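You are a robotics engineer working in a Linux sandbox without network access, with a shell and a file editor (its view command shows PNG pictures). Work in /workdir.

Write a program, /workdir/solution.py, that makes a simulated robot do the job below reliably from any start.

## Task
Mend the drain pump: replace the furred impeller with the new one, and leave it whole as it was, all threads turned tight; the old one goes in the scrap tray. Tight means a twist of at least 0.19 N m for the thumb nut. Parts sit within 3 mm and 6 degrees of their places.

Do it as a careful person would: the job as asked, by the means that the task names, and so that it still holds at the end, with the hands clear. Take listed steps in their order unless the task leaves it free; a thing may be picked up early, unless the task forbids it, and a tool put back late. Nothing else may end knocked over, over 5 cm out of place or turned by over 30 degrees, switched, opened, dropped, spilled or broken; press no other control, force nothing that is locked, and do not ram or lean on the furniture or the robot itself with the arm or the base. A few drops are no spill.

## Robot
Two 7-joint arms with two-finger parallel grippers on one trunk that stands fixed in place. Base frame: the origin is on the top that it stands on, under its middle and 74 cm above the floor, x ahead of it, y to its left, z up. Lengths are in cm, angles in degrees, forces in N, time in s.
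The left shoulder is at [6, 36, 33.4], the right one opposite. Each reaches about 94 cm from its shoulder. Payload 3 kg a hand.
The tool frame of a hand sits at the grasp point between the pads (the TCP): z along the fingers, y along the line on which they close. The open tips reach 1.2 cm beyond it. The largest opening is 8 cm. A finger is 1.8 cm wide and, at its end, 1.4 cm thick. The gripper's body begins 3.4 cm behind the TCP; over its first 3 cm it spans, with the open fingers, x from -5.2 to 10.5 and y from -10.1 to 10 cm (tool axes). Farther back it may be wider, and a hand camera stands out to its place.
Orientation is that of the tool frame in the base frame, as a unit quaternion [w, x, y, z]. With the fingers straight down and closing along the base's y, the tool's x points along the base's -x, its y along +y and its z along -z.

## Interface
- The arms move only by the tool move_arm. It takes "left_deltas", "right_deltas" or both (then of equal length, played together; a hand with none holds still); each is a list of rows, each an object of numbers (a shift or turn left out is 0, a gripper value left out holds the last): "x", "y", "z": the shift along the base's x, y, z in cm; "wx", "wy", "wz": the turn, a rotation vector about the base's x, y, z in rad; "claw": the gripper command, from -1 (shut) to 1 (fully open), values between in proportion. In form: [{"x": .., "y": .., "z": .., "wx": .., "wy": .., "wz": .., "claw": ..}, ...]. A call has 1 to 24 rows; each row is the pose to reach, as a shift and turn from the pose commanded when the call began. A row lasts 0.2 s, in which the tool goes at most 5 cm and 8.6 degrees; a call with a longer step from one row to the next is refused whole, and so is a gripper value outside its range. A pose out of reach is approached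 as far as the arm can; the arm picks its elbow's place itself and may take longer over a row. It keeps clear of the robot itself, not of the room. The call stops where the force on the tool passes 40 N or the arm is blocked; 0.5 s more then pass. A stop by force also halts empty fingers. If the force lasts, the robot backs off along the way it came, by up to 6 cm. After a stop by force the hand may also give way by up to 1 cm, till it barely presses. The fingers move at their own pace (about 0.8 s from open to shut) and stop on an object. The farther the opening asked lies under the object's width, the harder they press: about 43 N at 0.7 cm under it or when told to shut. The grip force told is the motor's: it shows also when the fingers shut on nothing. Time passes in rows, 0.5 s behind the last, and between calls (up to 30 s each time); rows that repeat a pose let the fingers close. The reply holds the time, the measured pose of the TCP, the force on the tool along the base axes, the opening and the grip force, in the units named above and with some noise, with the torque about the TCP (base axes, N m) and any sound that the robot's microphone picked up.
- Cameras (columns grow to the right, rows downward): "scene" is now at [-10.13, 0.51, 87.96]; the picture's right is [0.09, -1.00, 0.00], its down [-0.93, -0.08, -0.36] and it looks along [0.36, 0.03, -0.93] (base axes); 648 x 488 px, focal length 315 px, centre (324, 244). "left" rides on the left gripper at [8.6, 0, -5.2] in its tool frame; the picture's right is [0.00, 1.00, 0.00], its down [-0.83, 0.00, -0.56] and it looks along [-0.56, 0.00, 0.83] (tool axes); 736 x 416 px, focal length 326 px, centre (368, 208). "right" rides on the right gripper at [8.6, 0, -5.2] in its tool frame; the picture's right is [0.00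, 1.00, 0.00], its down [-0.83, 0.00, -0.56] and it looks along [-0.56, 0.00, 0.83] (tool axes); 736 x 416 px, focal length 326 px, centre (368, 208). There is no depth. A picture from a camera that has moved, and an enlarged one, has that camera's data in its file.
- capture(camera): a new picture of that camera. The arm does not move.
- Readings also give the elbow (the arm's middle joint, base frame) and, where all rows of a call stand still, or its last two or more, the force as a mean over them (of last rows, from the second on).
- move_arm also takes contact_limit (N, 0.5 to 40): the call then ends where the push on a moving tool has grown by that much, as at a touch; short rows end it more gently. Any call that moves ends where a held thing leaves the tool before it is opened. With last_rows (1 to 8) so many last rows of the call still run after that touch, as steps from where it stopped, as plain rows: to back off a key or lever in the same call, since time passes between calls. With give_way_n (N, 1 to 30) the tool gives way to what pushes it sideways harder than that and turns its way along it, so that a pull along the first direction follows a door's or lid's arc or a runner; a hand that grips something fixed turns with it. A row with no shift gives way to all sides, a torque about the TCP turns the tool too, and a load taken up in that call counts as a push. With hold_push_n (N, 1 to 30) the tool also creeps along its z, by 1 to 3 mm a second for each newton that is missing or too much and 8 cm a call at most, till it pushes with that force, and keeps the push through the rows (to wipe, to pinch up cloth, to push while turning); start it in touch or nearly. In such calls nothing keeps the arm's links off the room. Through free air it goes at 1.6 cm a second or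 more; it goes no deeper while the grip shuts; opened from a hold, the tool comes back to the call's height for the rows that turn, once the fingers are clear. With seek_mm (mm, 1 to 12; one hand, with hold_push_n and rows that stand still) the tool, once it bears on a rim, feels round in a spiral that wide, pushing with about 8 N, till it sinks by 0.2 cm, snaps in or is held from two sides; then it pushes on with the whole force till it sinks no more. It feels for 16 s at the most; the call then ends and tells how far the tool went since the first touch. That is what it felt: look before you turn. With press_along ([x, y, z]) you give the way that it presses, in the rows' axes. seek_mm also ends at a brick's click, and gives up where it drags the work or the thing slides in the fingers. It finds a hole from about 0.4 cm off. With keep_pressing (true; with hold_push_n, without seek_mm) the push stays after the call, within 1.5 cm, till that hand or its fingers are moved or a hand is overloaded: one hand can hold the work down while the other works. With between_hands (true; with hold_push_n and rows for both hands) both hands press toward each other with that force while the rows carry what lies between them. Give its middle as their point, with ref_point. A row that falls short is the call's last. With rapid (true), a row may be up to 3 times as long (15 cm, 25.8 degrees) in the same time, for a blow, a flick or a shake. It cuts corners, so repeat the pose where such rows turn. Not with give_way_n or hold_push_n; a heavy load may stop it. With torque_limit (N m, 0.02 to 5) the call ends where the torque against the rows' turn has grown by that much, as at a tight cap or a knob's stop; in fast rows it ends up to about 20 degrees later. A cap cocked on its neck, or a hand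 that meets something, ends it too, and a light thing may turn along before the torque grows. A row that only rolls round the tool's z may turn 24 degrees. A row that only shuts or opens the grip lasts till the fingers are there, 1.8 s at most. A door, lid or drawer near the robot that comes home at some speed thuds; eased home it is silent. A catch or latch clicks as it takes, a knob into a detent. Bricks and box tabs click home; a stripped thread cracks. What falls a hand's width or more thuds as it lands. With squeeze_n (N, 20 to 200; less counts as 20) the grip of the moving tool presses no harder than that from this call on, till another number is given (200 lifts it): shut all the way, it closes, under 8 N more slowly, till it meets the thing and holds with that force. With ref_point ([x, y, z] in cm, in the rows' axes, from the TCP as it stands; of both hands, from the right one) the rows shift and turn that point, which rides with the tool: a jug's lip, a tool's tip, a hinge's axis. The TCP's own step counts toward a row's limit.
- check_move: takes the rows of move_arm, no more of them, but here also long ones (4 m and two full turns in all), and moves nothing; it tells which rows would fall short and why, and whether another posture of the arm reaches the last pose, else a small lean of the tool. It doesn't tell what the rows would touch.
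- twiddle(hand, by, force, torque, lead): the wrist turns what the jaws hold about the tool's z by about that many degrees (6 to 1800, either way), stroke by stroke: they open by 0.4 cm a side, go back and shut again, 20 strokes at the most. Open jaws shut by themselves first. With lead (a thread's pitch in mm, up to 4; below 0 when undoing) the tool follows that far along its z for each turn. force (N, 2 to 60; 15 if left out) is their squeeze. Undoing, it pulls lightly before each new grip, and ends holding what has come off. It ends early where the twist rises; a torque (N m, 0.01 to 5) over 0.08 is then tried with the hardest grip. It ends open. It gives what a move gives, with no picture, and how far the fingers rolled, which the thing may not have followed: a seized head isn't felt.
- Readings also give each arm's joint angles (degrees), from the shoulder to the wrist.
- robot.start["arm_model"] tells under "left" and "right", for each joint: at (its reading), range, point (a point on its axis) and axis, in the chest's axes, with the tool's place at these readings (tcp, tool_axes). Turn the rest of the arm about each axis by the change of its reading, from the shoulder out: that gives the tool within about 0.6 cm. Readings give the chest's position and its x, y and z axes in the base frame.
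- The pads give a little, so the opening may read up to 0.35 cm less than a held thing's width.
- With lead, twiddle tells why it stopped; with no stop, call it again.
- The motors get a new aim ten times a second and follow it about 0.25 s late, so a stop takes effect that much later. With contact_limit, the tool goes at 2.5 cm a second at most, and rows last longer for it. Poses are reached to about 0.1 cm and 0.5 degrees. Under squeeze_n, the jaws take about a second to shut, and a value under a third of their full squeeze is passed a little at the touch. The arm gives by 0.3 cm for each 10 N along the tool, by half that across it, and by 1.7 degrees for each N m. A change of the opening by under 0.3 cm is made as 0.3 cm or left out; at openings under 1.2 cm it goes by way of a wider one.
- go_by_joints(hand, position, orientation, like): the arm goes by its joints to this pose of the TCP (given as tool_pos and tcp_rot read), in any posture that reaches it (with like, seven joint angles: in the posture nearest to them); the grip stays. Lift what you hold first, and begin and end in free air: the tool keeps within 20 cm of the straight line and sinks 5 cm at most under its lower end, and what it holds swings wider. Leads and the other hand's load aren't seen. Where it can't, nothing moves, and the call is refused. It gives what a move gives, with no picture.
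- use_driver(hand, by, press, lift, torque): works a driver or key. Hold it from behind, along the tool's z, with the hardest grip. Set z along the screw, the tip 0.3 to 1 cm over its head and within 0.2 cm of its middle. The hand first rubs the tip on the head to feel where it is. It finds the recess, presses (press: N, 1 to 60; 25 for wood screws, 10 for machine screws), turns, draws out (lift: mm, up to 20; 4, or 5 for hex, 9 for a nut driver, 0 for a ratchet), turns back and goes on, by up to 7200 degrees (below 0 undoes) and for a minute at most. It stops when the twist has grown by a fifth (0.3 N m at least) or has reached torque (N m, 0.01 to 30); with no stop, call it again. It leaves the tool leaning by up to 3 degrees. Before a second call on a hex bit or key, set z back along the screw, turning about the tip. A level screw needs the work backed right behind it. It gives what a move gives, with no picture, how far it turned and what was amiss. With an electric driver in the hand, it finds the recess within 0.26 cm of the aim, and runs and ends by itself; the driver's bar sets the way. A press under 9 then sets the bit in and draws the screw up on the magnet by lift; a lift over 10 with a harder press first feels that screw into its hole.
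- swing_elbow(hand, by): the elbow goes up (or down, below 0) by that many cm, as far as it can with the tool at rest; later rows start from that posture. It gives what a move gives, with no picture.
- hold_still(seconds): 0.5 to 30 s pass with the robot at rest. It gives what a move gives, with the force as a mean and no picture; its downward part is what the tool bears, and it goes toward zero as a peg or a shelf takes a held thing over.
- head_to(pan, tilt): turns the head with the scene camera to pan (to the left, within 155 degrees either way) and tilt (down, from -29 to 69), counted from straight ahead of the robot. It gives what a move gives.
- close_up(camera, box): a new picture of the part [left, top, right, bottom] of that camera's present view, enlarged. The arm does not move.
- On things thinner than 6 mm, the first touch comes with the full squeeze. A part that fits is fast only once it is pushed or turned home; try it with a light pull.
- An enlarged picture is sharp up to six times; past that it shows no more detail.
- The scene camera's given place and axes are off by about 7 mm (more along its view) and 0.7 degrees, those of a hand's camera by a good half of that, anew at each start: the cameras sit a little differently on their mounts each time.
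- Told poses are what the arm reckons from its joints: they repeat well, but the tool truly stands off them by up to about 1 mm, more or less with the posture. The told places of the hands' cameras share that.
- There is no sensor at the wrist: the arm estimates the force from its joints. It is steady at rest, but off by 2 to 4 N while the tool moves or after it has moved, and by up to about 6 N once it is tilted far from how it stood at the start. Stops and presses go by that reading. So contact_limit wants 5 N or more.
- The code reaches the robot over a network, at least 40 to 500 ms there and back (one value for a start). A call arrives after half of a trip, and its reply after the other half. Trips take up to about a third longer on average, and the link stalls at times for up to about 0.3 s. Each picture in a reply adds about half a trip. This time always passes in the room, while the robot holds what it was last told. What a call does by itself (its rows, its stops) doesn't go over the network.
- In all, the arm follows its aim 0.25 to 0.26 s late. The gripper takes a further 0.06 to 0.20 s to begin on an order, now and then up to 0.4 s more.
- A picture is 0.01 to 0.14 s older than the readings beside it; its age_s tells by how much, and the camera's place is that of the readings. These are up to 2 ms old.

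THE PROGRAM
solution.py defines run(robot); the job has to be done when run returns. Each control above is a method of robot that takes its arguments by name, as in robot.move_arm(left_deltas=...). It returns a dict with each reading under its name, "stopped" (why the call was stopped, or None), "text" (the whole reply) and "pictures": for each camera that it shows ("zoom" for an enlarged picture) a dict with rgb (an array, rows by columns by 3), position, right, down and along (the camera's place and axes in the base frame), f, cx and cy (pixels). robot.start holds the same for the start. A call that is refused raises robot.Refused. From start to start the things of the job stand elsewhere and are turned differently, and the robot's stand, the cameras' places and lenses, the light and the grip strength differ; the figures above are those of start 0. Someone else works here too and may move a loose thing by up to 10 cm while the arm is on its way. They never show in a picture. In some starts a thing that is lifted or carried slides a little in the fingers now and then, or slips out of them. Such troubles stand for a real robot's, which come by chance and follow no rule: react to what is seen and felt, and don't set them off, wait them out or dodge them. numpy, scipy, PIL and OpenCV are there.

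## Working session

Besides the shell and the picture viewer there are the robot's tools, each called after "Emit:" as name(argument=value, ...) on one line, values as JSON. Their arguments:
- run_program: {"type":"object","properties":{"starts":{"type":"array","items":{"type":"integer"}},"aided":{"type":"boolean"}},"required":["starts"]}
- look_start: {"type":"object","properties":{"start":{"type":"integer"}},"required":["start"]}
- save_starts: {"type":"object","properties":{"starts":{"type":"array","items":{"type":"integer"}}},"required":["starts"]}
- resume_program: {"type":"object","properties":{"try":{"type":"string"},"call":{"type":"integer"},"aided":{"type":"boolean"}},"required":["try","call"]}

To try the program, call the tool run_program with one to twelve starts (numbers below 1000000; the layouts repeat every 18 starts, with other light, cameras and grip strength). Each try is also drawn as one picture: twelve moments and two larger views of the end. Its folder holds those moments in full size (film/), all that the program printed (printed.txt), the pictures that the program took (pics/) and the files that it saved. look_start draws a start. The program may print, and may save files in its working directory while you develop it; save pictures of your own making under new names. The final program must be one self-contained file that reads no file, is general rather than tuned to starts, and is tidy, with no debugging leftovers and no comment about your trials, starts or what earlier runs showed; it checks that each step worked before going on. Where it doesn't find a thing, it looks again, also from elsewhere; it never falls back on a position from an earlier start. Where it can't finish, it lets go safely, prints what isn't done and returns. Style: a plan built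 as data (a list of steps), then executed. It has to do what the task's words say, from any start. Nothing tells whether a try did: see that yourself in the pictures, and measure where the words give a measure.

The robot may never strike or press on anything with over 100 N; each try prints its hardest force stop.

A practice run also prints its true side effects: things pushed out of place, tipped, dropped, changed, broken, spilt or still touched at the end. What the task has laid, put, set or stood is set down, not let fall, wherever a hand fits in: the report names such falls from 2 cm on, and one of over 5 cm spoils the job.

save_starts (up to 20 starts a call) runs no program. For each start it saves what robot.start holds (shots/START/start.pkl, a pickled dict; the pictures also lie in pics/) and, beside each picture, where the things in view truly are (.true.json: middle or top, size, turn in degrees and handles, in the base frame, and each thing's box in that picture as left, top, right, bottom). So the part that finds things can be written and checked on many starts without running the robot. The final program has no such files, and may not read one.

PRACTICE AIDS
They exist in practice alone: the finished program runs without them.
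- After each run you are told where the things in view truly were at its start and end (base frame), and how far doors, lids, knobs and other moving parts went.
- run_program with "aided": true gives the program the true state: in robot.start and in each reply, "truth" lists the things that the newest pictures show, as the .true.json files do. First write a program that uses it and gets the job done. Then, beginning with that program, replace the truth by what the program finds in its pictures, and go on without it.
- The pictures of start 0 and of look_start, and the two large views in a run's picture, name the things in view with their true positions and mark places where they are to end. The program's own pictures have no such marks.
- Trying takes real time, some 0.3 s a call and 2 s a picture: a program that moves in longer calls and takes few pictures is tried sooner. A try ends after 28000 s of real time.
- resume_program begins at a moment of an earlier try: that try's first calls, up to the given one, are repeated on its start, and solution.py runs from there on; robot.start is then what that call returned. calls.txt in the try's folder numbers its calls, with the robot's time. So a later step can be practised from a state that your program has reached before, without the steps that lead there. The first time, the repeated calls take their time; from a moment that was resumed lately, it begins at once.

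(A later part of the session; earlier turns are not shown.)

```bash
cd /workdir && n=$(grep -n '==== press_on' runs/053_start221/log.txt | head -1 | cut -d: -f1); sed -n "$((n-25)),$((n+60))p" runs/053_start221/log.txt | cut -c1-230
```

```text
[274 526s] sweep scrap tray (32.32 11.15 0.00 y75.3 l0.0) 0.87 cpu0.4
[274 526s] see_loose scrap tray True (32.32 11.15 0.00 y75.3 l0.0) cpu0.4
[274 526s] bring_over furred impeller scrap tray ('(32.32 11.15 0.40 y-74.7 l0.0)', array([135.,  -0.,   0.])) cpu0.6
[275 529s]   mv r 7 {'contact_limit': 6} [32.28, 11.15, 5.82] F [0.0, 0.9, -0.5] Tz -0.01 w 1.38 g 51.3 j [36, 29, 22, -58] e 57  
[276 533s]   mv r 17 {'contact_limit': 6} [32.31, 11.17, 3.15] F [0.1, -0.3, 1.5] Tz -0.09 w 1.38 g 51.4 j [38, 33, 20, -57] e 56 row 16 (right hand): the force on the tool changed by as much as was asked; the commanded pose now  
[277 534s]   mv r 1  [32.31, 11.17, 3.14] F [0.49, -0.09, 0.38] Tz -0.09 w 2.98 g 0.0 j [38, 33, 20, -57] e 56  
[278 536s]   mv r 5  [32.3, 11.08, 9.1] F [1.3, 0.2, -1.8] Tz -0.11 w 2.98 g 0.2 j [34, 25, 25, -60] e 59  
[279 536s]   pic
[279 536s] sweep furred impeller (32.39 11.23 0.40 y43.0 l0.0) 0.98 cpu0.3
[279 536s] best_fit [-0.01, 0.0, 0.0, -0.0, -0.0, 0.29] 0.88 cpu0.0
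[279 536s] best_fit [-0.1, -0.0, 0.0, 0.0, 0.01, 2.58] 0.89 cpu0.0
[279 536s] best_fit [-0.09, 0.02, 0.0, 0.0, 0.01, -12.31] 0.88 cpu0.0
[279 536s] best_fit [-0.09, 0.05, 0.0, 0.0, -0.0, -4.16] 0.64 cpu0.3
[279 536s] best_fit [-0.08, 0.06, 0.0, 0.0, 0.0, -5.52] 0.68 cpu0.3
[279 536s] see_loose furred impeller True (32.32 11.16 0.40 y-74.5 l0.0) cpu0.9
[279 536s] ==== look_at new impeller
[281 542s]   mv r 15  [6.2, -11.54, 23.19] F [0.4, 1.1, -2.4] Tz -0.06 w 7.95 g 0.0 j [63, -48, 35, -44] e 59  
[282 542s]   pic
[282 542s] sweep new impeller (4.57 -9.99 0.00 y52.1 l0.0) 1.00 cpu0.5
[282 542s] best_fit [-0.22, -0.4, -0.0, 0.0, 0.0, 3.75] 0.76 cpu0.0
[282 542s] best_fit [0.21, 0.04, -0.0, 0.0, -0.0, -4.9] 0.86 cpu0.0
[282 542s] best_fit [0.23, -0.01, -0.0, 0.0, 0.0, 3.72] 0.74 cpu0.2
[282 542s] best_fit [0.2, -0.07, -0.0, 0.0, -0.0, 8.94] 0.78 cpu0.0
[282 542s] best_fit [0.19, -0.12, -0.0, 0.0, -0.0, 2.56] 0.91 cpu0.0
[282 542s] see_loose new impeller True (4.67 -9.79 -0.00 y-20.3 l0.0) cpu0.9
[282 542s] ==== press_on new impeller
[284 549s]   mv r 14  [29.98, -19.99, 46.01] F [0.8, -0.8, -1.1] Tz -0.16 w 7.95 g 0.1 j [32, -42, 8, -52] e 62  
[284 549s] go_over new impeller False cpu12.0
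[284 549s] go_over new impeller False cpu12.1
[284 549s] SHOVE new impeller (4.67 -9.79 -0.00 y-20.3 l0.0)
[286 564s]   mv l 3  [28.03, 74.11, 38.08] F [1.27, 0.33, 1.74] Tz 0.22 w 8.0 g 0.1 j [-33, -23, -24, -37] e 66  
[288 570s]   mv r 18  [0.91, -14.93, 7.61] F [-1.7, -1.7, -0.7] Tz -0.06 w 7.95 g 0.1 j [132, 2, -7, -10] e 65  
[289 572s]   mv r 7 {'contact_limit': 8.0} [0.91, -14.95, 4.4] F [-3.0, -0.7, 0.2] Tz -0.11 w 7.95 g 0.2 j [131, 10, -7, -5] e 63  
[290 575s]   mv r 15 {'contact_limit': 8.0} [0.9, -14.92, 1.81] F [-0.9, -0.3, -0.4] Tz -0.1 w 7.95 g 0.2 j [130, 17, -7, -1] e 61  
[291 576s]   mv r 14 {'contact_limit': 10} [0.9, -14.92, 1.82] F [-0.9, -0.2, -0.5] Tz -0.12 w 7.95 g 0.0 j [130, 17, -7, -1] e 61  ["right hand out of reach, approached as far as the arm can: row 1 (row 1: the arm would meet the 
[291 576s] !!!! TROUBLE the right arm was stopped: out of reach
[292 577s]   mv r 1  [0.9, -14.92, 1.82] F [-0.93, -0.16, -0.46] Tz -0.12 w 7.95 g 0.2 j [130, 17, -7, -1] e 61  
[293 580s]   mv r 12 {'contact_limit': 15} [0.92, -14.99, 7.74] F [-0.6, -0.7, -0.1] Tz -0.34 w 7.95 g 0.0 j [129, 1, -4, -10] e 65  
[293 580s] ==== press_on new impeller
[293 580s] go_over new impeller False cpu0.6
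[293 580s] go_over new impeller False cpu0.7
[293 580s] SHOVE new impeller (4.67 -9.79 -0.00 y-20.3 l0.0)
[307 590s]   mv r 7  [-0.94, -15.69, 7.67] F [0.4, 0.2, -1.6] Tz -0.21 w 7.95 g 0.0 j [124, -4, -7, -10] e 66  
[308 592s]   mv r 7 {'contact_limit': 8.0} [-0.97, -15.69, 4.35] F [-0.8, 1.6, -0.4] Tz -0.19 w 7.95 g 0.1 j [123, 6, -7, -7] e 64  
[309 596s]   mv r 15 {'contact_limit': 8.0} [-0.97, -15.72, 1.64] F [-0.7, -1.6, 1.9] Tz -0.08 w 7.95 g 0.2 j [127, 13, -12, -4] e 62  
[310 597s]   mv r 6 {'contact_limit': 10} [0.66, -15.44, 1.68] F [-0.5, 1.3, -2.0] Tz -0.16 w 7.95 g 0.0 j [126, 13, -14, -4] e 62 row 5 (right hand): the force on the tool changed by as much as was asked; the commanded pose now l
[311 601s]   mv r 16 {'contact_limit': 15} [-0.97, -15.66, 7.73] F [-0.3, 0.3, -0.9] Tz -0.2 w 7.95 g 0.0 j [125, -4, -9, -10] e 65  
[1430 601s]   ck right hand would fall short: row 21, 22, 23, 24 (row 21: the arm would meet the other arm; short by 4.8 cm and 0.0 degrees; another posture of the arm reaches the last pose)
[1431 601s]   ck right hand would fall short: row 21, 22, 23, 24 (row 21: the arm would meet the other arm; short by 4.8 cm and 0.0 degrees; another posture of the arm reaches the last pose)
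[1493 1019s]   mv r 17  [-21.42, -8.41, 19.22] F [0.6, 0.8, 0.3] Tz -0.14 w 7.95 g 0.1 j [114, -14, 26, 106] e 66  
[1494 1019s]   pic
[1496 1026s]   mv r 24  [-25.65, 7.65, 24.42] F [0.6, -0.2, -2.3] Tz -0.06 w 7.95 g 0.1 j [136, 7, -14, -118] e 64  
[1497 1030s]   mv r 12  [-27.69, 15.33, 26.92] F [0.4, 0.2, -0.4] Tz -0.15 w 7.95 g 0.0 j [131, 24, -9, -192] e 59  
[1498 1030s]   pic
[1503 1038s]   mv r 24  [-21.32, -3.21, 21.42] F [-0.7, 1.4, 0.6] Tz 0.01 w 7.95 g 0.1 j [125, -14, 6, -6] e 66  
[1504 1041s]   mv r 10  [-18.77, -10.44, 19.26] F [-0.9, 0.1, 2.0] Tz -0.04 w 7.95 g 0.1 j [106, -24, 37, 81] e 65  
[1505 1041s]   pic
[1505 1041s] best_fit [0.0, 0.0, 0.0, 0.0, 0.0, 0.0] 0.00 cpu0.1
[1505 1041s] best_fit [-0.28, 0.13, -0.05, -2.14, -4.42, 2.12] 0.50 cpu0.1
[1505 1041s] best_fit [-0.2, 0.01, -0.2, 0.69, -6.42, -3.59] 0.44 cpu0.1
[1505 1041s] best_fit [-0.01, 0.02, 0.05, -3.07, -9.08, -1.02] 0.53 cpu0.1
[1505 1041s] best_fit [0.12, -0.07, 0.4, -1.04, -2.68, -4.9] 0.57 cpu0.1
[1505 1041s] best_fit [0.08, -0.06, 0.02, 7.81, 7.24, -1.58] 0.54 cpu0.1
[1505 1041s] best_fit [0.31, 0.38, 0.03, 5.82, 8.34, 5.22] 0.49 cpu0.1
[1505 1041s] best_fit [0.66, 0.35, -0.08, 0.11, 4.79, 9.52] 0.47 cpu0.1
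[1505 1041s] best_fit [0.23, -0.23, 0.09, 6.86, -0.3, 1.34] 0.52 cpu0.1
[1505 1041s] best_fit [0.43, 0.25, 0.31, -3.19, -1.05, 1.6] 0.59 cpu0.1
[1505 1041s] best_fit [0.5, -0.46, -0.0, -3.16, 3.03, -3.44] 0.50 cpu0.1
[1505 1041s] best_fit [0.53, -0.13, 0.2, -5.11, 5.39, 6.58] 0.50 cpu0.1
[1505 1041s] best_fit [0.39, 0.13, 0.1, 0.73, 6.01, 3.62] 0.56 cpu0.1
[1505 1041s] best_fit [0.32, 0.01, 0.14, 3.2, -1.35, -6.89] 0.46 cpu0.1
[1505 1041s] best_fit [-0.1, 0.34, 0.39, -5.56, 4.03, -4.74] 0.50 cpu0.1
[1505 1041s] best_fit [0.27, -0.11, -0.31, -1.23, 7.01, -5.13] 0.55 cpu0.1
[1505 1041s] best_fit [-0.0, 0.21, -0.0, -0.21, 2.94, 1.14] 0.39 cpu0.1
[1505 1041s] best_fit [0.36, -0.07, -0.19, 4.24, 9.86, -3.13] 0.56 cpu0.1
[1505 1041s] best_fit [0.41, -0.16, 0.14, 3.69, 4.76, -4.69] 0.53 cpu0.1
[1505 1041s] best_fit [0.29, 0.08, -0.08, 10.01, -1.58, -15.84] 0.43 cpu0.1
[1505 1041s] best_fit [-0.0, -0.29, 0.17, -4.53, 4.83, 1.72] 0.42 cpu0.1
[1505 1041s] best_fit [-0.32, -0.18, 0.53, -5.96, 4.77, -0.12] 0.40 cpu0.1
[1505 1041s] best_fit [-0.13, 0.18, 0.03, -3.97, 4.29, 4.98] 0.30 cpu0.1
[1505 1041s] best_fit [0.17, 0.27, 0.12, 9.12, 6.88, 5.51] 0.52 cpu0.1
[1505 1041s] best_fit [-0.07, -0.09, 0.12, -2.04, -0.88, 3.09] 0.59 cpu0.1
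[1505 1041s] best_fit [0.02, -0.35, -0.31, 9.71, -7.96, 3.08] 0.59 cpu0.1
[1505 1041s] best_fit [0.29, -0.14, 0.12, -5.73, -5.75, 0.18] 0.53 cpu0.1
[1505 1041s] best_fit [0.09, -0.07, 0.08, 0.96, 8.87, 4.74] 0.51 cpu0.1
[1505 1041s] best_fit [0.49, -0.13, 0.46, 3.8, -0.11, 1.97] 0.64 cpu0.1
```

```bash
cd /workdir && n=$(grep -n '==== stand_clear' runs/053_start239/log.txt | head -1 | cut -d: -f1); sed -n "$((n-12)),$((n+40))p" runs/053_start239/log.txt | cut -c1-260; grep -n "====" runs/053_start239/log.txt | cut -c1-80 | head -30
```

```text
[963 1451s]   mv r 4  [9.39, -6.03, 12.54] F [1.0, -0.5, 2.1] Tz 0.23 w 2.96 g 0.1 j [97, -16, -18, 59] e 66  
[964 1452s]   mv r 1 {'squeeze_n': 40} [9.44, -6.11, 12.55] F [2.8, -2.76, 3.38] Tz 0.15 w 2.37 g 38.8 j [97, -16, -18, 59] e 66  
[965 1453s]   mv r 2  [9.47, -6.1, 12.55] F [1.5, -1.1, 3.8] Tz 0.14 w 2.37 g 39.2 j [97, -16, -17, 62] e 66  
[966 1454s]   mv r 2  [9.45, -6.11, 12.55] F [6.9, 0.1, 1.6] Tz 0.33 w 2.37 g 39.2 j [96, -16, -16, 64] e 66  
[967 1456s]   mv r 3  [9.45, -6.11, 12.54] F [0.64, -0.14, 1.54] Tz 0.08 w 2.96 g 0.2 j [96, -16, -16, 64] e 66  
[968 1457s]   mv r 1  [9.45, -6.11, 12.54] F [0.49, -0.09, 1.49] Tz 0.06 w 2.96 g 0.1 j [96, -16, -16, 64] e 66  
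[969 1459s]   mv r 6  [9.38, -6.08, 18.57] F [0.8, 0.3, 1.3] Tz 0.06 w 2.96 g 0.1 j [94, -30, -14, 64] e 65  
[970 1459s]   pic
[970 1459s] best_fit [0.02, 0.01, -0.0, 0.0, 0.0, -0.04] 0.87 cpu0.1
[970 1459s] refresh_pump (12.66 -2.80 -0.04 y-44.9 l0.0) cpu0.1
[970 1459s] best_fit [0.02, 0.0, -0.01, -0.01, 0.02, 0.03] 0.99 cpu0.0
[970 1459s] see_on_pump right nut True (9.43 -6.07 11.05 y-44.9 l0.0) cpu0.1
[970 1459s] ==== stand_clear
[988 1459s] !!!! TROUBLE the right arm can't get out of the way
[989 1464s]   mv r 1  [9.38, -6.07, 18.57] F [0.72, 0.39, 1.12] Tz 0.04 w 3.55 g 0.0 j [94, -30, -14, 64] e 65  
[990 1465s]   mv r 3 {'contact_limit': 15} [9.35, -6.04, 20.02] F [-0.5, -0.4, 0.7] Tz -0.07 w 3.55 g 0.1 j [94, -33, -13, 64] e 64  
[990 1465s] ==== stand_clear
[1008 1465s] !!!! TROUBLE the right arm can't get out of the way
[1009 1469s]   mv r 1  [9.35, -6.05, 19.98] F [-0.48, -0.45, 0.55] Tz -0.06 w 4.14 g 0.1 j [94, -33, -13, 64] e 64  
[1010 1470s]   mv r 1 {'contact_limit': 15} [9.37, -6.06, 20.45] F [1.0, 1.2, 0.9] Tz -0.17 w 4.14 g 0.2 j [94, -34, -13, 64] e 64  
[1010 1470s] ==== stand_clear
[1028 1470s] !!!! TROUBLE the right arm can't get out of the way
[1029 1475s]   mv r 1  [9.37, -6.06, 20.44] F [1.03, 1.17, 1.17] Tz -0.16 w 4.77 g 0.0 j [94, -34, -13, 64] e 64  
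[1030 1476s]   mv r 1 {'contact_limit': 15} [9.37, -6.08, 21.01] F [-0.3, 0.6, 1.4] Tz -0.05 w 4.77 g 0.0 j [94, -35, -13, 64] e 64  
[1030 1476s] ==== stand_clear
[1048 1476s] !!!! TROUBLE the right arm can't get out of the way
[1049 1480s]   mv r 1  [9.37, -6.08, 21.0] F [-0.34, 0.5, 1.39] Tz -0.05 w 5.37 g 0.1 j [94, -35, -13, 64] e 64  
[1050 1481s]   mv r 1 {'contact_limit': 15} [9.36, -6.11, 21.48] F [0.1, 0.7, 0.6] Tz -0.04 w 5.37 g 0.0 j [95, -36, -14, 65] e 64  
[1050 1481s] ==== stand_clear
[1068 1481s] !!!! TROUBLE the right arm can't get out of the way
[1069 1486s]   mv r 1  [9.36, -6.1, 21.47] F [0.06, 0.65, 0.56] Tz -0.04 w 5.96 g 0.0 j [95, -36, -14, 65] e 64  
[1070 1486s]   mv r 1 {'contact_limit': 15} [9.36, -6.01, 22.0] F [0.5, -0.1, 0.8] Tz -0.03 w 5.96 g 0.1 j [95, -36, -14, 65] e 64  
[1070 1486s] ==== stand_clear
[1088 1486s] !!!! TROUBLE the right arm can't get out of the way
[1089 1491s]   mv r 1  [9.36, -6.01, 21.98] F [0.48, 0.01, 0.83] Tz -0.02 w 6.55 g 0.0 j [95, -36, -14, 65] e 64  
[1090 1492s]   mv r 1 {'contact_limit': 15} [9.36, -6.0, 22.49] F [-0.2, 0.6, 0.4] Tz -0.14 w 6.55 g 0.1 j [95, -37, -13, 65] e 63  
[1090 1492s] ==== stand_clear
[1108 1492s] !!!! TROUBLE the right arm can't get out of the way
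[1109 1496s]   mv r 1  [9.35, -6.01, 22.47] F [-0.14, 0.58, 0.42] Tz -0.13 w 7.18 g 0.1 j [95, -37, -13, 65] e 64  
[1110 1497s]   mv r 1 {'contact_limit': 15} [9.35, -6.03, 23.03] F [1.2, 0.0, 1.1] Tz -0.07 w 7.18 g 0.0 j [95, -38, -13, 65] e 63  
1:[0 0s] ==== get_ready
32:[25 59s] ==== unscrew left nut
121:[95 194s] ==== unscrew right nut
311:[227 416s] ==== take_off clamp plate
340:[245 448s] ==== take_off pump housing
506:[283 544s] ==== look_at scrap tray
511:[286 553s] ==== scrap furred impeller
619:[322 625s] ==== look_at new impeller
626:[330 639s] ==== press_on new impeller
984:[463 913s] ==== seat pump housing
1015:[480 944s] ==== seat clamp plate
1046:[498 975s] ==== screw_on left nut
1158:[597 1128s] ==== screw_on right nut
1414:[970 1459s] ==== stand_clear
1418:[990 1465s] ==== stand_clear
1422:[1010 1470s] ==== stand_clear
1426:[1030 1476s] ==== stand_clear
1430:[1050 1481s] ==== stand_clear
1434:[1070 1486s] ==== stand_clear
1438:[1090 1492s] ==== stand_clear
```

```bash
cd /workdir && for s in 053_start203 053_start239; do echo == $s; awk '/==== look_at new/{f=1} /==== seat pump/{f=0} f' runs/$s/log.txt | grep -v best_fit | grep -v "mv r [0-9] " | cut -c1-200 | head -60; done; ls runs | grep -E "start(5|23|41|59|77|95|113|131|149|185|203|221|239)$"
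```

```text
== 053_start203
[298 583s] ==== look_at new impeller
[305 590s]   mv r 12  [14.8, -4.46, 19.15] F [-1.9, 1.5, -2.4] Tz 0.01 w 7.96 g 0.1 j [68, -18, 3, -149] e 66  
[306 590s]   pic
[306 590s] sweep new impeller (2.54 -10.05 0.00 y6.0 l0.0) 0.05 cpu0.4
[306 590s] see_loose new impeller False (4.20 -10.60 0.00 y42.1 l0.0) cpu0.7
[308 597s]   mv r 24  [6.92, -9.02, 22.99] F [-2.9, 0.7, -0.8] Tz 0.18 w 7.96 g 0.0 j [38, -35, 39, 13] e 63  
[310 598s]   pic
[310 598s] sweep new impeller (4.48 -10.02 0.00 y45.1 l0.0) 1.00 cpu0.5
[310 598s] see_loose new impeller True (4.65 -9.87 -0.00 y40.8 l0.0) cpu0.7
[310 598s] ==== press_on new impeller
[312 605s]   mv r 14  [30.05, -20.07, 46.01] F [-2.9, 0.2, -2.9] Tz 0.13 w 7.96 g 0.0 j [35, -42, 6, -51] e 62  
[313 605s]   ck left hand would fall short: row 16, 17, 18, 20, 21, 22, 23, 24 (row 16: the arm would meet the other arm; short by 2.4 cm and 4.0 degrees; another posture of the arm reaches the last p
[314 605s]   ck left hand would fall short: row 16, 17, 18, 20, 21, 22, 23, 24 (row 16: the arm would meet the other arm; short by 2.5 cm and 4.0 degrees; another posture of the arm reaches the last p
[315 605s]   ck left hand would fall short: row 21, 22, 23, 24 (row 21: the arm would meet the other arm; short by 2.4 cm and 0.0 degrees; another posture of the arm reaches the last pose)
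[315 605s] go_over new impeller False cpu13.3
[315 605s] go_over new impeller False cpu13.3
[315 605s] SHOVE new impeller (4.65 -9.87 -0.00 y40.8 l0.0)
[317 623s]   mv l 3  [27.93, 74.13, 37.97] F [0.51, -0.44, -0.13] Tz 0.0 w 7.99 g 0.2 j [-38, -22, -20, -38] e 66  
[319 628s]   mv r 20  [-3.53, -9.17, 7.38] F [-0.3, 0.6, -2.4] Tz 0.17 w 7.96 g 0.0 j [33, -19, 97, -11] e 63  
[321 634s]   mv r 14 {'contact_limit': 8.0} [-3.63, -9.1, 1.36] F [-2.8, -0.1, -0.6] Tz 0.08 w 7.96 g 0.1 j [4, -32, 130, -32] e 58  
[322 636s]   mv r 14 {'contact_limit': 10} [-2.32, -9.44, 1.4] F [-3.9, -1.2, 0.8] Tz 0.0 w 7.96 g 0.1 j [4, -32, 129, -34] e 58 row 5 (right hand): the force on the tool changed by as much as was ask
[323 639s]   mv r 15 {'contact_limit': 15} [-3.6, -9.11, 7.32] F [-1.8, 0.9, -0.7] Tz 0.03 w 7.96 g 0.1 j [31, -16, 98, -10] e 63  
[326 644s]   mv r 10  [5.94, -12.0, 23.21] F [-2.0, 1.8, -2.3] Tz 0.0 w 7.96 g 0.1 j [61, -50, 38, -46] e 59  
[327 644s]   pic
[329 649s]   mv r 18  [10.77, 0.79, 19.16] F [-1.1, 0.2, -1.6] Tz 0.09 w 7.96 g 0.1 j [76, -10, 5, -165] e 66  
[330 649s]   pic
[332 655s]   mv r 24  [7.97, -6.08, 31.14] F [-2.8, 0.7, -2.1] Tz 0.15 w 7.96 g 0.0 j [42, -41, 39, -20] e 61  
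[333 658s]   mv r 10  [6.95, -8.53, 23.08] F [-2.9, 1.3, -1.6] Tz 0.25 w 7.96 g 0.0 j [30, -37, 45, 15] e 62  
[334 658s]   pic
[334 658s] see_fallen new impeller reach15 0.86 (5.00 -9.88 -0.01 y-15.6 l0.0) TRUE [] cpu16.4
[337 680s]   mv r 12  [5.68, -12.41, 21.01] F [-2.2, 0.7, -1.4] Tz 0.14 w 7.96 g 0.1 j [71, -42, 25, -24] e 62  
[338 680s]   pic
[340 685s]   mv r 20  [11.18, 0.81, 17.08] F [-2.2, 0.1, -0.3] Tz 0.06 w 7.96 g 0.1 j [93, -7, -13, -164] e 66  
[341 685s]   pic
[343 692s]   mv r 24  [8.35, -6.11, 29.11] F [-4.0, 1.0, -1.0] Tz 0.13 w 7.96 g 0.2 j [58, -34, 26, -11] e 64  
[344 694s]   mv r 10  [7.32, -8.6, 21.03] F [-3.5, 1.2, -0.9] Tz 0.12 w 7.96 g 0.0 j [50, -27, 26, 23] e 65  
[345 694s]   pic
[345 694s] see_fallen new impeller reach3 0.86 (4.99 -9.91 -0.00 y44.6 l0.0) TRUE [] cpu11.1
[345 694s] note_lie new impeller (4.99 -9.91 0.00 y44.6 l0.0) on None cpu0.0
[345 694s] go_over new impeller False cpu0.6
[345 694s] go_over new impeller False cpu0.6
[345 694s] SHOVE new impeller (4.99 -9.91 0.00 y44.6 l0.0)
[347 715s]   mv r 24  [-3.29, -8.9, 22.43] F [-1.4, 1.7, -1.9] Tz 0.13 w 7.96 g 0.0 j [74, -49, 41, -8] e 59  
[350 723s]   mv r 14 {'contact_limit': 8.0} [-3.37, -8.98, 1.36] F [-1.5, -0.3, -3.4] Tz 0.12 w 7.96 g 0.2 j [-11, -25, 142, -49] e 59  
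[352 730s]   mv r 19 {'contact_limit': 15} [-3.34, -9.04, 7.38] F [-3.0, 1.6, -3.2] Tz -0.01 w 7.96 g 0.0 j [33, -9, 91, -14] e 65  
[356 734s]   pic
[358 739s]   mv r 18  [11.17, 0.77, 19.06] F [-1.5, -0.1, -2.7] Tz 0.03 w 7.96 g 0.1 j [72, -9, 9, -166] e 66  
[359 739s]   pic
[361 745s]   mv r 24  [8.19, -6.44, 28.09] F [-3.4, 2.2, -1.4] Tz 0.13 w 7.96 g 0.1 j [39, -39, 43, -15] e 62  
[363 747s]   pic
[363 747s] see_fallen new impeller reach15 0.83 (6.07 -10.99 -0.00 y38.3 l0.0) TRUE [] cpu16.3
[367 768s]   pic
[369 774s]   mv r 24  [11.76, -1.41, 23.02] F [-3.3, 0.7, -1.2] Tz 0.08 w 7.96 g 0.1 j [86, -22, -8, -142] e 66  
[371 776s]   pic
[373 782s]   mv r 24  [9.04, -8.29, 20.48] F [-1.6, 1.0, -2.9] Tz 0.07 w 7.96 g 0.0 j [58, -24, 23, 6] e 65  
[375 784s]   pic
[375 784s] see_fallen new impeller reach3 0.85 (6.05 -11.01 -0.00 y158.2 l0.0) TRUE [] cpu12.0
[375 784s] note_lie new impeller (6.05 -11.01 0.00 y38.2 l0.0) on None cpu0.0
[377 802s]   mv r 14  [29.97, -20.04, 45.99] F [-2.6, 0.9, -1.5] Tz -0.02 w 7.96 g 0.0 j [51, -42, -6, -43] e 62  
[379 810s]   mv l 24  [19.2, 21.93, 34.96] F [-2.7, -1.9, -0.5] Tz 0.17 w 2.55 g 0.0 j [7, -68, 28, -25] e 52  
== 053_start239
[322 625s] ==== look_at new impeller
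[328 638s]   mv r 24  [18.67, -3.83, 17.84] F [1.0, -1.3, 0.9] Tz -0.12 w 7.96 g 0.0 j [76, -18, -11, -112] e 66  
[330 639s]   pic
[330 639s] sweep new impeller (4.15 -10.30 0.00 y49.1 l0.0) 0.21 cpu0.4
[330 639s] see_loose new impeller True (4.70 -9.70 -0.00 y27.0 l0.0) cpu0.5
[330 639s] ==== press_on new impeller
[332 646s]   mv r 16  [29.93, -20.04, 46.03] F [0.3, 0.5, 2.4] Tz 0.02 w 7.96 g 0.1 j [32, -42, 8, -53] e 62  
[332 646s] go_over new impeller False cpu9.3
[332 646s] go_over new impeller False cpu9.3
[332 646s] SHOVE new impeller (4.70 -9.70 -0.00 y27.0 l0.0)
[334 659s]   mv l 3  [27.98, 74.11, 38.03] F [-0.3, 0.74, 0.06] Tz 0.03 w 7.96 g 0.0 j [-33, -23, -24, -36] e 65  
[336 664s]   mv r 20  [-2.4, -13.57, 7.64] F [0.1, 0.4, 2.8] Tz -0.16 w 7.96 g 0.0 j [49, -18, 79, -40] e 64  
[338 670s]   mv r 14 {'contact_limit': 8.0} [-2.39, -13.42, 1.57] F [0.0, -0.4, 2.1] Tz 0.13 w 7.96 g 0.0 j [-12, -19, 142, -48] e 61  
[340 675s]   mv r 15 {'contact_limit': 15} [-2.23, -13.4, 7.56] F [-0.7, 0.6, 1.0] Tz -0.25 w 7.96 g 0.0 j [49, -16, 77, -39] e 64  
[344 678s]   pic
[347 685s]   mv r 18  [10.86, 0.93, 19.25] F [0.1, -1.6, 1.3] Tz 0.05 w 7.96 g 0.0 j [74, -9, 6, -165] e 66  
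[348 685s]   pic
[350 691s]   mv r 24  [8.32, -6.3, 28.22] F [-0.4, -0.3, 1.8] Tz -0.04 w 7.96 g 0.1 j [41, -40, 41, -15] e 61  
[351 694s]   mv r 10  [7.39, -9.05, 23.13] F [0.8, -0.2, 2.3] Tz -0.08 w 7.96 g 0.0 j [30, -42, 42, 24] e 61  
[352 694s]   pic
[352 694s] see_fallen new impeller reach15 0.83 (4.96 -9.88 -0.01 y37.5 l0.0) TRUE [] cpu17.1
[355 716s]   mv r 14  [5.63, -12.32, 21.07] F [-0.2, -0.8, 0.9] Tz 0.06 w 7.96 g 0.0 j [85, -40, 10, -16] e 63  
[356 716s]   pic
[358 721s]   mv r 20  [11.05, 0.76, 17.07] F [0.3, -0.8, 1.4] Tz -0.2 w 7.96 g 0.1 j [113, -8, -34, -160] e 66  
[359 721s]   pic
[367 728s]   mv r 24  [12.0, -5.76, 19.89] F [0.0, 0.3, 1.6] Tz -0.09 w 7.96 g 0.1 j [83, -20, -3, -8] e 66  
[369 730s]   pic
[369 730s] see_fallen new impeller reach3 0.81 (4.95 -9.91 -0.00 y38.6 l0.0) TRUE [] cpu11.4
[369 730s] note_lie new impeller (4.95 -9.91 0.00 y38.6 l0.0) on None cpu0.0
[371 747s]   mv r 14  [30.03, -19.99, 45.98] F [-1.3, 0.1, 2.5] Tz -0.05 w 7.96 g 0.1 j [76, -46, -22, -30] e 61  
[372 747s]   ck left hand would fall short: row 16, 17, 18, 19, 20, 21, 22, 23, 24 (row 16: the arm would meet the other arm; short by 3.6 cm and 13.0 degrees; another posture of the arm reaches the l
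[373 747s]   ck left hand would fall short: row 16, 17, 18, 19, 20, 21, 22, 23, 24 (row 16: the arm would meet the other arm; short by 3.3 cm and 13.0 degrees; another posture of the arm reaches the l
[374 747s]   ck left hand would fall short: row 17, 18, 19 (row 17: the arm would meet the other arm; short by 1.6 cm and 5.0 degrees; another posture of the arm reaches the last pose)
[375 747s]   ck left hand would fall short: row 17, 18, 19, 20, 21, 22 (row 17: the arm would meet the other arm; short by 3.7 cm and 15.0 degrees; another posture of the arm reaches the last pose)
[376 747s]   ck left hand would fall short: row 17, 18, 19, 20, 21, 22, 23, 24 (row 17: the arm would meet the other arm; short by 6.6 cm and 27.0 degrees; another posture of the arm reaches the last 
[377 747s]   ck left hand would fall short: row 16, 17, 18, 19, 20, 21, 22, 23, 24 (row 16: the arm would meet the other arm; short by 1.4 cm and 4.0 degrees; another posture of the arm reaches the la
[378 747s]   ck left hand would fall short: row 16, 17, 18, 19, 20, 21, 22, 23, 24 (row 16: the arm would meet the other arm; short by 3.6 cm and 13.0 degrees; another posture of the arm reaches the l
[379 747s]   ck left hand would fall short: row 16, 17, 18, 19, 20, 21, 22, 23, 24 (row 16: the arm would meet the other arm; short by 3.3 cm and 13.0 degrees; another posture of the arm reaches the l
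[380 747s]   ck left hand would fall short: row 20, 21, 22, 23, 24 (row 20: the arm would meet the other arm; short by 2.7 cm and 0.0 degrees; another posture of the arm reaches the last pose)
[381 747s]   ck left hand would fall short: row 20, 21, 22, 23, 24 (row 20: the arm would meet the other arm; short by 3.6 cm and 0.0 degrees; another posture of the arm reaches the last pose)
[383 757s]   mv l 24  [10.29, 9.71, 38.97] F [-2.7, 1.2, 1.3] Tz -0.25 w 2.55 g 0.0 j [1, -71, 49, -36] e 49  
[384 762s]   mv l 17  [4.95, -9.87, 8.91] F [-0.1, 0.7, 1.5] Tz 0.05 w 2.55 g 0.0 j [60, 29, 31, 14] e 58  
[384 762s] go_over new impeller ('left', 2, array([-86.,  30.,   0.]), 0) cpu4.7
[384 762s] go_over new impeller ('left', 2, array([-86.,  30.,   0.]), 0) cpu4.7
[385 762s]   pic
[385 762s] sweep new impeller (4.89 -9.97 0.00 y47.0 l0.0) 1.00 cpu0.4
[385 762s] see_loose new impeller True (5.03 -9.94 -0.00 y37.6 l0.0) cpu1.1
[386 765s]   mv l 7 {'contact_limit': 8.0} [5.06, -10.01, 5.69] F [0.2, 0.8, 3.0] Tz -0.21 w 2.55 g 0.0 j [61, 33, 30, 15] e 56  
[387 769s]   mv l 15 {'contact_limit': 8.0} [5.01, -9.92, 2.96] F [-1.1, -0.6, 1.1] Tz -0.07 w 2.55 g 0.0 j [62, 36, 28, 16] e 55  
[388 769s]   pic
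[389 770s]   mv l 1 {'squeeze_n': 200} [5.0, -9.93, 2.98] F [-1.14, -0.5, 1.31] Tz -0.06 w 1.37 g 38.8 j [62, 36, 28, 16] e 55  
[390 772s]   mv l 5 {'contact_limit': 38} [5.04, -9.97, 5.41] F [-0.6, 0.5, 0.9] Tz -0.18 w 1.37 g 38.8 j [61, 33, 30, 15] e 56  
[391 773s]   mv l 3  [5.0, -9.9, 8.95] F [1.0, -1.1, 0.9] Tz -0.16 w 1.37 g 38.9 j [59, 28, 32, 14] e 58  
[391 773s] bring_over new impeller pump None cpu0.0
[393 783s]   mv l 22  [42.78, 3.12, 8.94] F [-2.2, 1.0, -0.8] Tz -0.07 w 1.37 g 39.7 j [31, 17, 8, -55] e 61  
[394 783s]   pic
[394 783s] check_hold new impeller askew=True (-1.53 -0.01 2.53 y59.3 l149.8) cpu0.1
[394 783s] bring_over new impeller None ('(42.69 3.14 0.00 y-60.0 l0.0)', array([-185.,   30.,    0.])) cpu2.6
[395 785s]   mv l 7 {'contact_limit': 6} [42.74, 3.15, 5.67] F [0.4, 0.6, 0.0] Tz 0.02 w 1.37 g 38.9 j [31, 23, 8, -46] e 59  
[396 789s]   mv l 19 {'contact_limit': 6} [42.73, 3.12, 2.98] F [0.3, 1.1, 1.4] Tz -0.11 w 1.37 g 38.6 j [31, 27, 8, -41] e 58 row 16 (left hand): the force on the tool changed by as much as was asked
019_start23
021_start23
022_start5
027_start5
028_start5
030_start5
031_start5
032_start5
034_start5
039_start23
039_start5
041_start41
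042_start59
042_start77
042_start95
045_start59
046_start59
047_start59
048_start59
049_start59
050_start113
050_start131
050_start149
052_start185
053_start203
053_start221
053_start239
```

View /workdir/runs/053_start221/film.png

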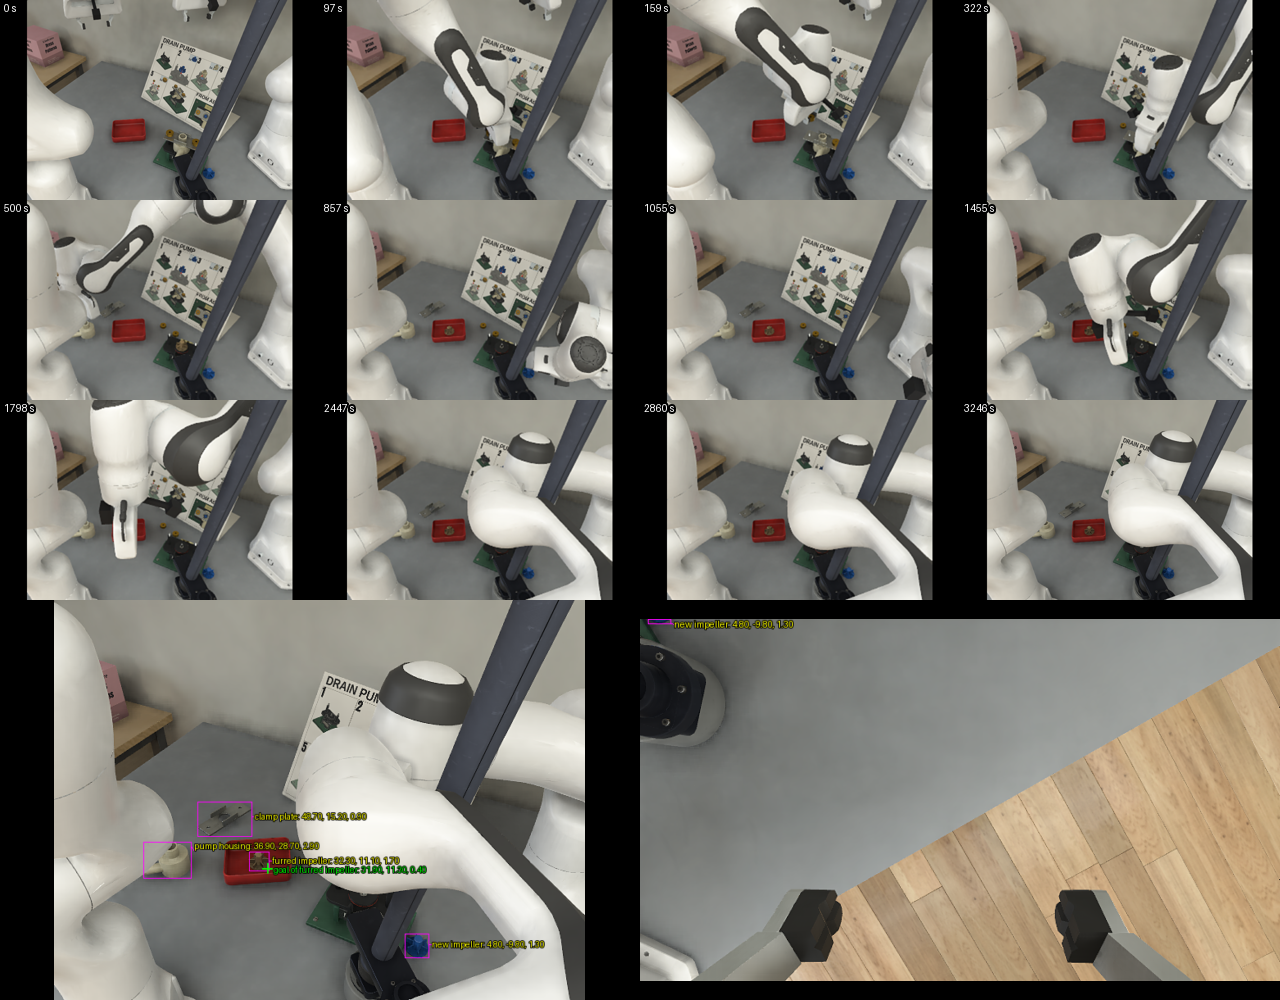

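```bash
cd /workdir && for s in 050_start113 050_start131 050_start149 052_start185 049_start59 042_start77 042_start95; do echo == $s; awk '/==== look_at new/{f=1} /==== seat pump/{f=0} f' runs/$s/log.txt | grep -E "go_over|SHOVE|TROUBLE|bring_over|note_lie| mv [lr] [0-9]+  .*46.0" | awk '!s[$0]++' | cut -c1-170 | head -20; done
```

```text
== 050_start113
[354 585s] go_over new impeller ('left', 0, array([-90.,  30.,  -0.]), 0) cpu4.1
[354 585s] go_over new impeller ('left', 0, array([-90.,  30.,  -0.]), 0) cpu4.2
[361 597s] bring_over new impeller pump None cpu0.0
[365 612s] bring_over new impeller None ('(48.81 30.12 0.00 y-60.0 l0.0)', array([-135.,   31.,   -0.])) cpu3.3
[368 620s] !!!! TROUBLE the left arm was stopped: stopped in row 1 (left hand): the force on the tool passed its limit at 40 N (the readings are from after the stop); the
[372 627s] go_over new impeller ('left', 0, array([-120.,   -0.,    0.]), 0) cpu0.2
[382 643s] bring_over new impeller pump ('(12.74 -2.84 7.72 y-105.1 l0.0)', array([-165.,   -0.,   -0.])) cpu0.3
== 050_start131
[295 535s] go_over new impeller False cpu12.2
[295 535s] SHOVE new impeller (4.65 -9.72 -0.00 y26.7 l0.0)
[339 629s] note_lie new impeller (5.68 -10.59 0.00 y-24.4 l0.0) on None cpu0.0
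[341 648s]   mv r 14  [29.96, -20.02, 46.08] F [0.0, 1.5, -0.3] Tz 0.08 w 8.0 g 0.0 j [58, -42, -10, -40] e 62  
[364 667s] go_over new impeller ('left', 2, array([-84.,  25.,   0.]), 0) cpu7.2
[371 679s] bring_over new impeller pump None cpu0.0
[374 686s] bring_over new impeller None ('(39.70 0.17 0.00 y-0.0 l0.0)', array([-61.,  26.,  -0.])) cpu0.6
[398 745s] note_lie new impeller (39.74 0.15 0.00 y0.3 l0.0) on None cpu0.0
[400 764s] go_over new impeller ('left', 0, array([-75.,  -0.,   0.]), 0) cpu0.3
[410 780s] bring_over new impeller pump ('(12.76 -2.83 7.71 y-105.1 l0.0)', array([-179.,   -0.,    0.])) cpu0.4
== 050_start149
[325 595s]   mv r 14  [29.98, -19.98, 46.01] F [1.3, 1.3, -0.5] Tz -0.05 w 8.02 g 0.0 j [59, -42, -11, -39] e 62  
[336 609s] go_over new impeller ('left', 0, array([-94.,  30.,   0.]), 0) cpu4.2
[336 609s] go_over new impeller ('left', 0, array([-94.,  30.,   0.]), 0) cpu4.3
[343 621s] bring_over new impeller pump None cpu0.0
[349 636s] bring_over new impeller None ('(48.74 30.13 0.00 y0.0 l0.0)', array([-135.,   30.,    0.])) cpu5.8
[356 649s] go_over new impeller ('left', 0, array([-120.,    0.,    0.]), 0) cpu0.2
[366 665s] bring_over new impeller pump ('(12.71 -2.80 7.68 y-45.0 l0.0)', array([-164.,   -0.,    0.])) cpu0.4
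== 052_start185
== 049_start59
== 042_start77
[363 584s] go_over new impeller ('left', 0, array([-94.,  30.,  -0.]), 0) cpu3.1
[370 595s] bring_over new impeller pump None cpu0.0
[374 609s] bring_over new impeller None ('(48.69 30.21 0.00 y-60.0 l0.0)', array([-132.,   26.,    1.])) cpu5.1
[399 669s] note_lie new impeller (48.71 30.34 0.00 y17.4 l0.0) on None cpu0.0
[401 674s] go_over new impeller ('left', 0, array([-148.,   -0.,    0.]), 0) cpu0.2
[411 690s] bring_over new impeller pump ('(12.76 -2.81 7.73 y15.3 l0.0)', array([-149.,   -0.,    0.])) cpu0.5
== 042_start95
[284 583s]   mv r 14  [29.95, -19.97, 46.03] F [0.4, -1.1, 1.3] Tz -0.22 w 8.01 g 0.0 j [45, -41, -1, -46] e 63  
[291 583s] go_over new impeller False cpu10.7
[291 583s] go_over new impeller False cpu10.8
[291 583s] SHOVE new impeller (4.75 -9.85 -0.00 y-20.4 l0.0)
[321 674s] note_lie new impeller (5.33 -10.12 0.00 y49.9 l0.0) on None cpu0.0
[321 674s] go_over new impeller False cpu0.6
[321 674s] go_over new impeller False cpu0.7
[321 674s] SHOVE new impeller (5.33 -10.12 0.00 y49.9 l0.0)
[352 765s] note_lie new impeller (6.66 -11.44 0.00 y-78.4 l0.0) on None cpu0.0
[354 783s]   mv r 14  [29.95, -20.02, 46.01] F [0.2, -0.1, 1.8] Tz -0.33 w 8.01 g 0.1 j [49, -42, -4, -44] e 62  
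[357 797s] go_over new impeller ('left', 2, array([-83.,  20.,   0.]), 0) cpu3.8
[357 797s] go_over new impeller ('left', 2, array([-83.,  20.,   0.]), 0) cpu3.9
[364 810s] bring_over new impeller pump None cpu0.0
[367 817s] bring_over new impeller None ('(39.78 0.13 0.00 y-60.0 l0.0)', array([-65.,  21.,   0.])) cpu0.8
[393 882s] note_lie new impeller (39.84 0.12 0.00 y0.0 l0.0) on None cpu0.0
[395 901s] go_over new impeller ('left', 0, array([-90.,  -0.,   0.]), 0) cpu0.2
[405 918s] bring_over new impeller pump None cpu3.5
[409 931s] bring_over new impeller None ('(39.68 0.18 0.00 y-0.0 l0.0)', array([-90.,   0.,   0.])) cpu0.8
[435 995s] note_lie new impeller (39.70 0.21 0.00 y-0.5 l0.0) on None cpu0.0
[437 1014s] go_over new impeller ('left', 0, array([-91.,  -0.,   0.]), 0) cpu0.2
```

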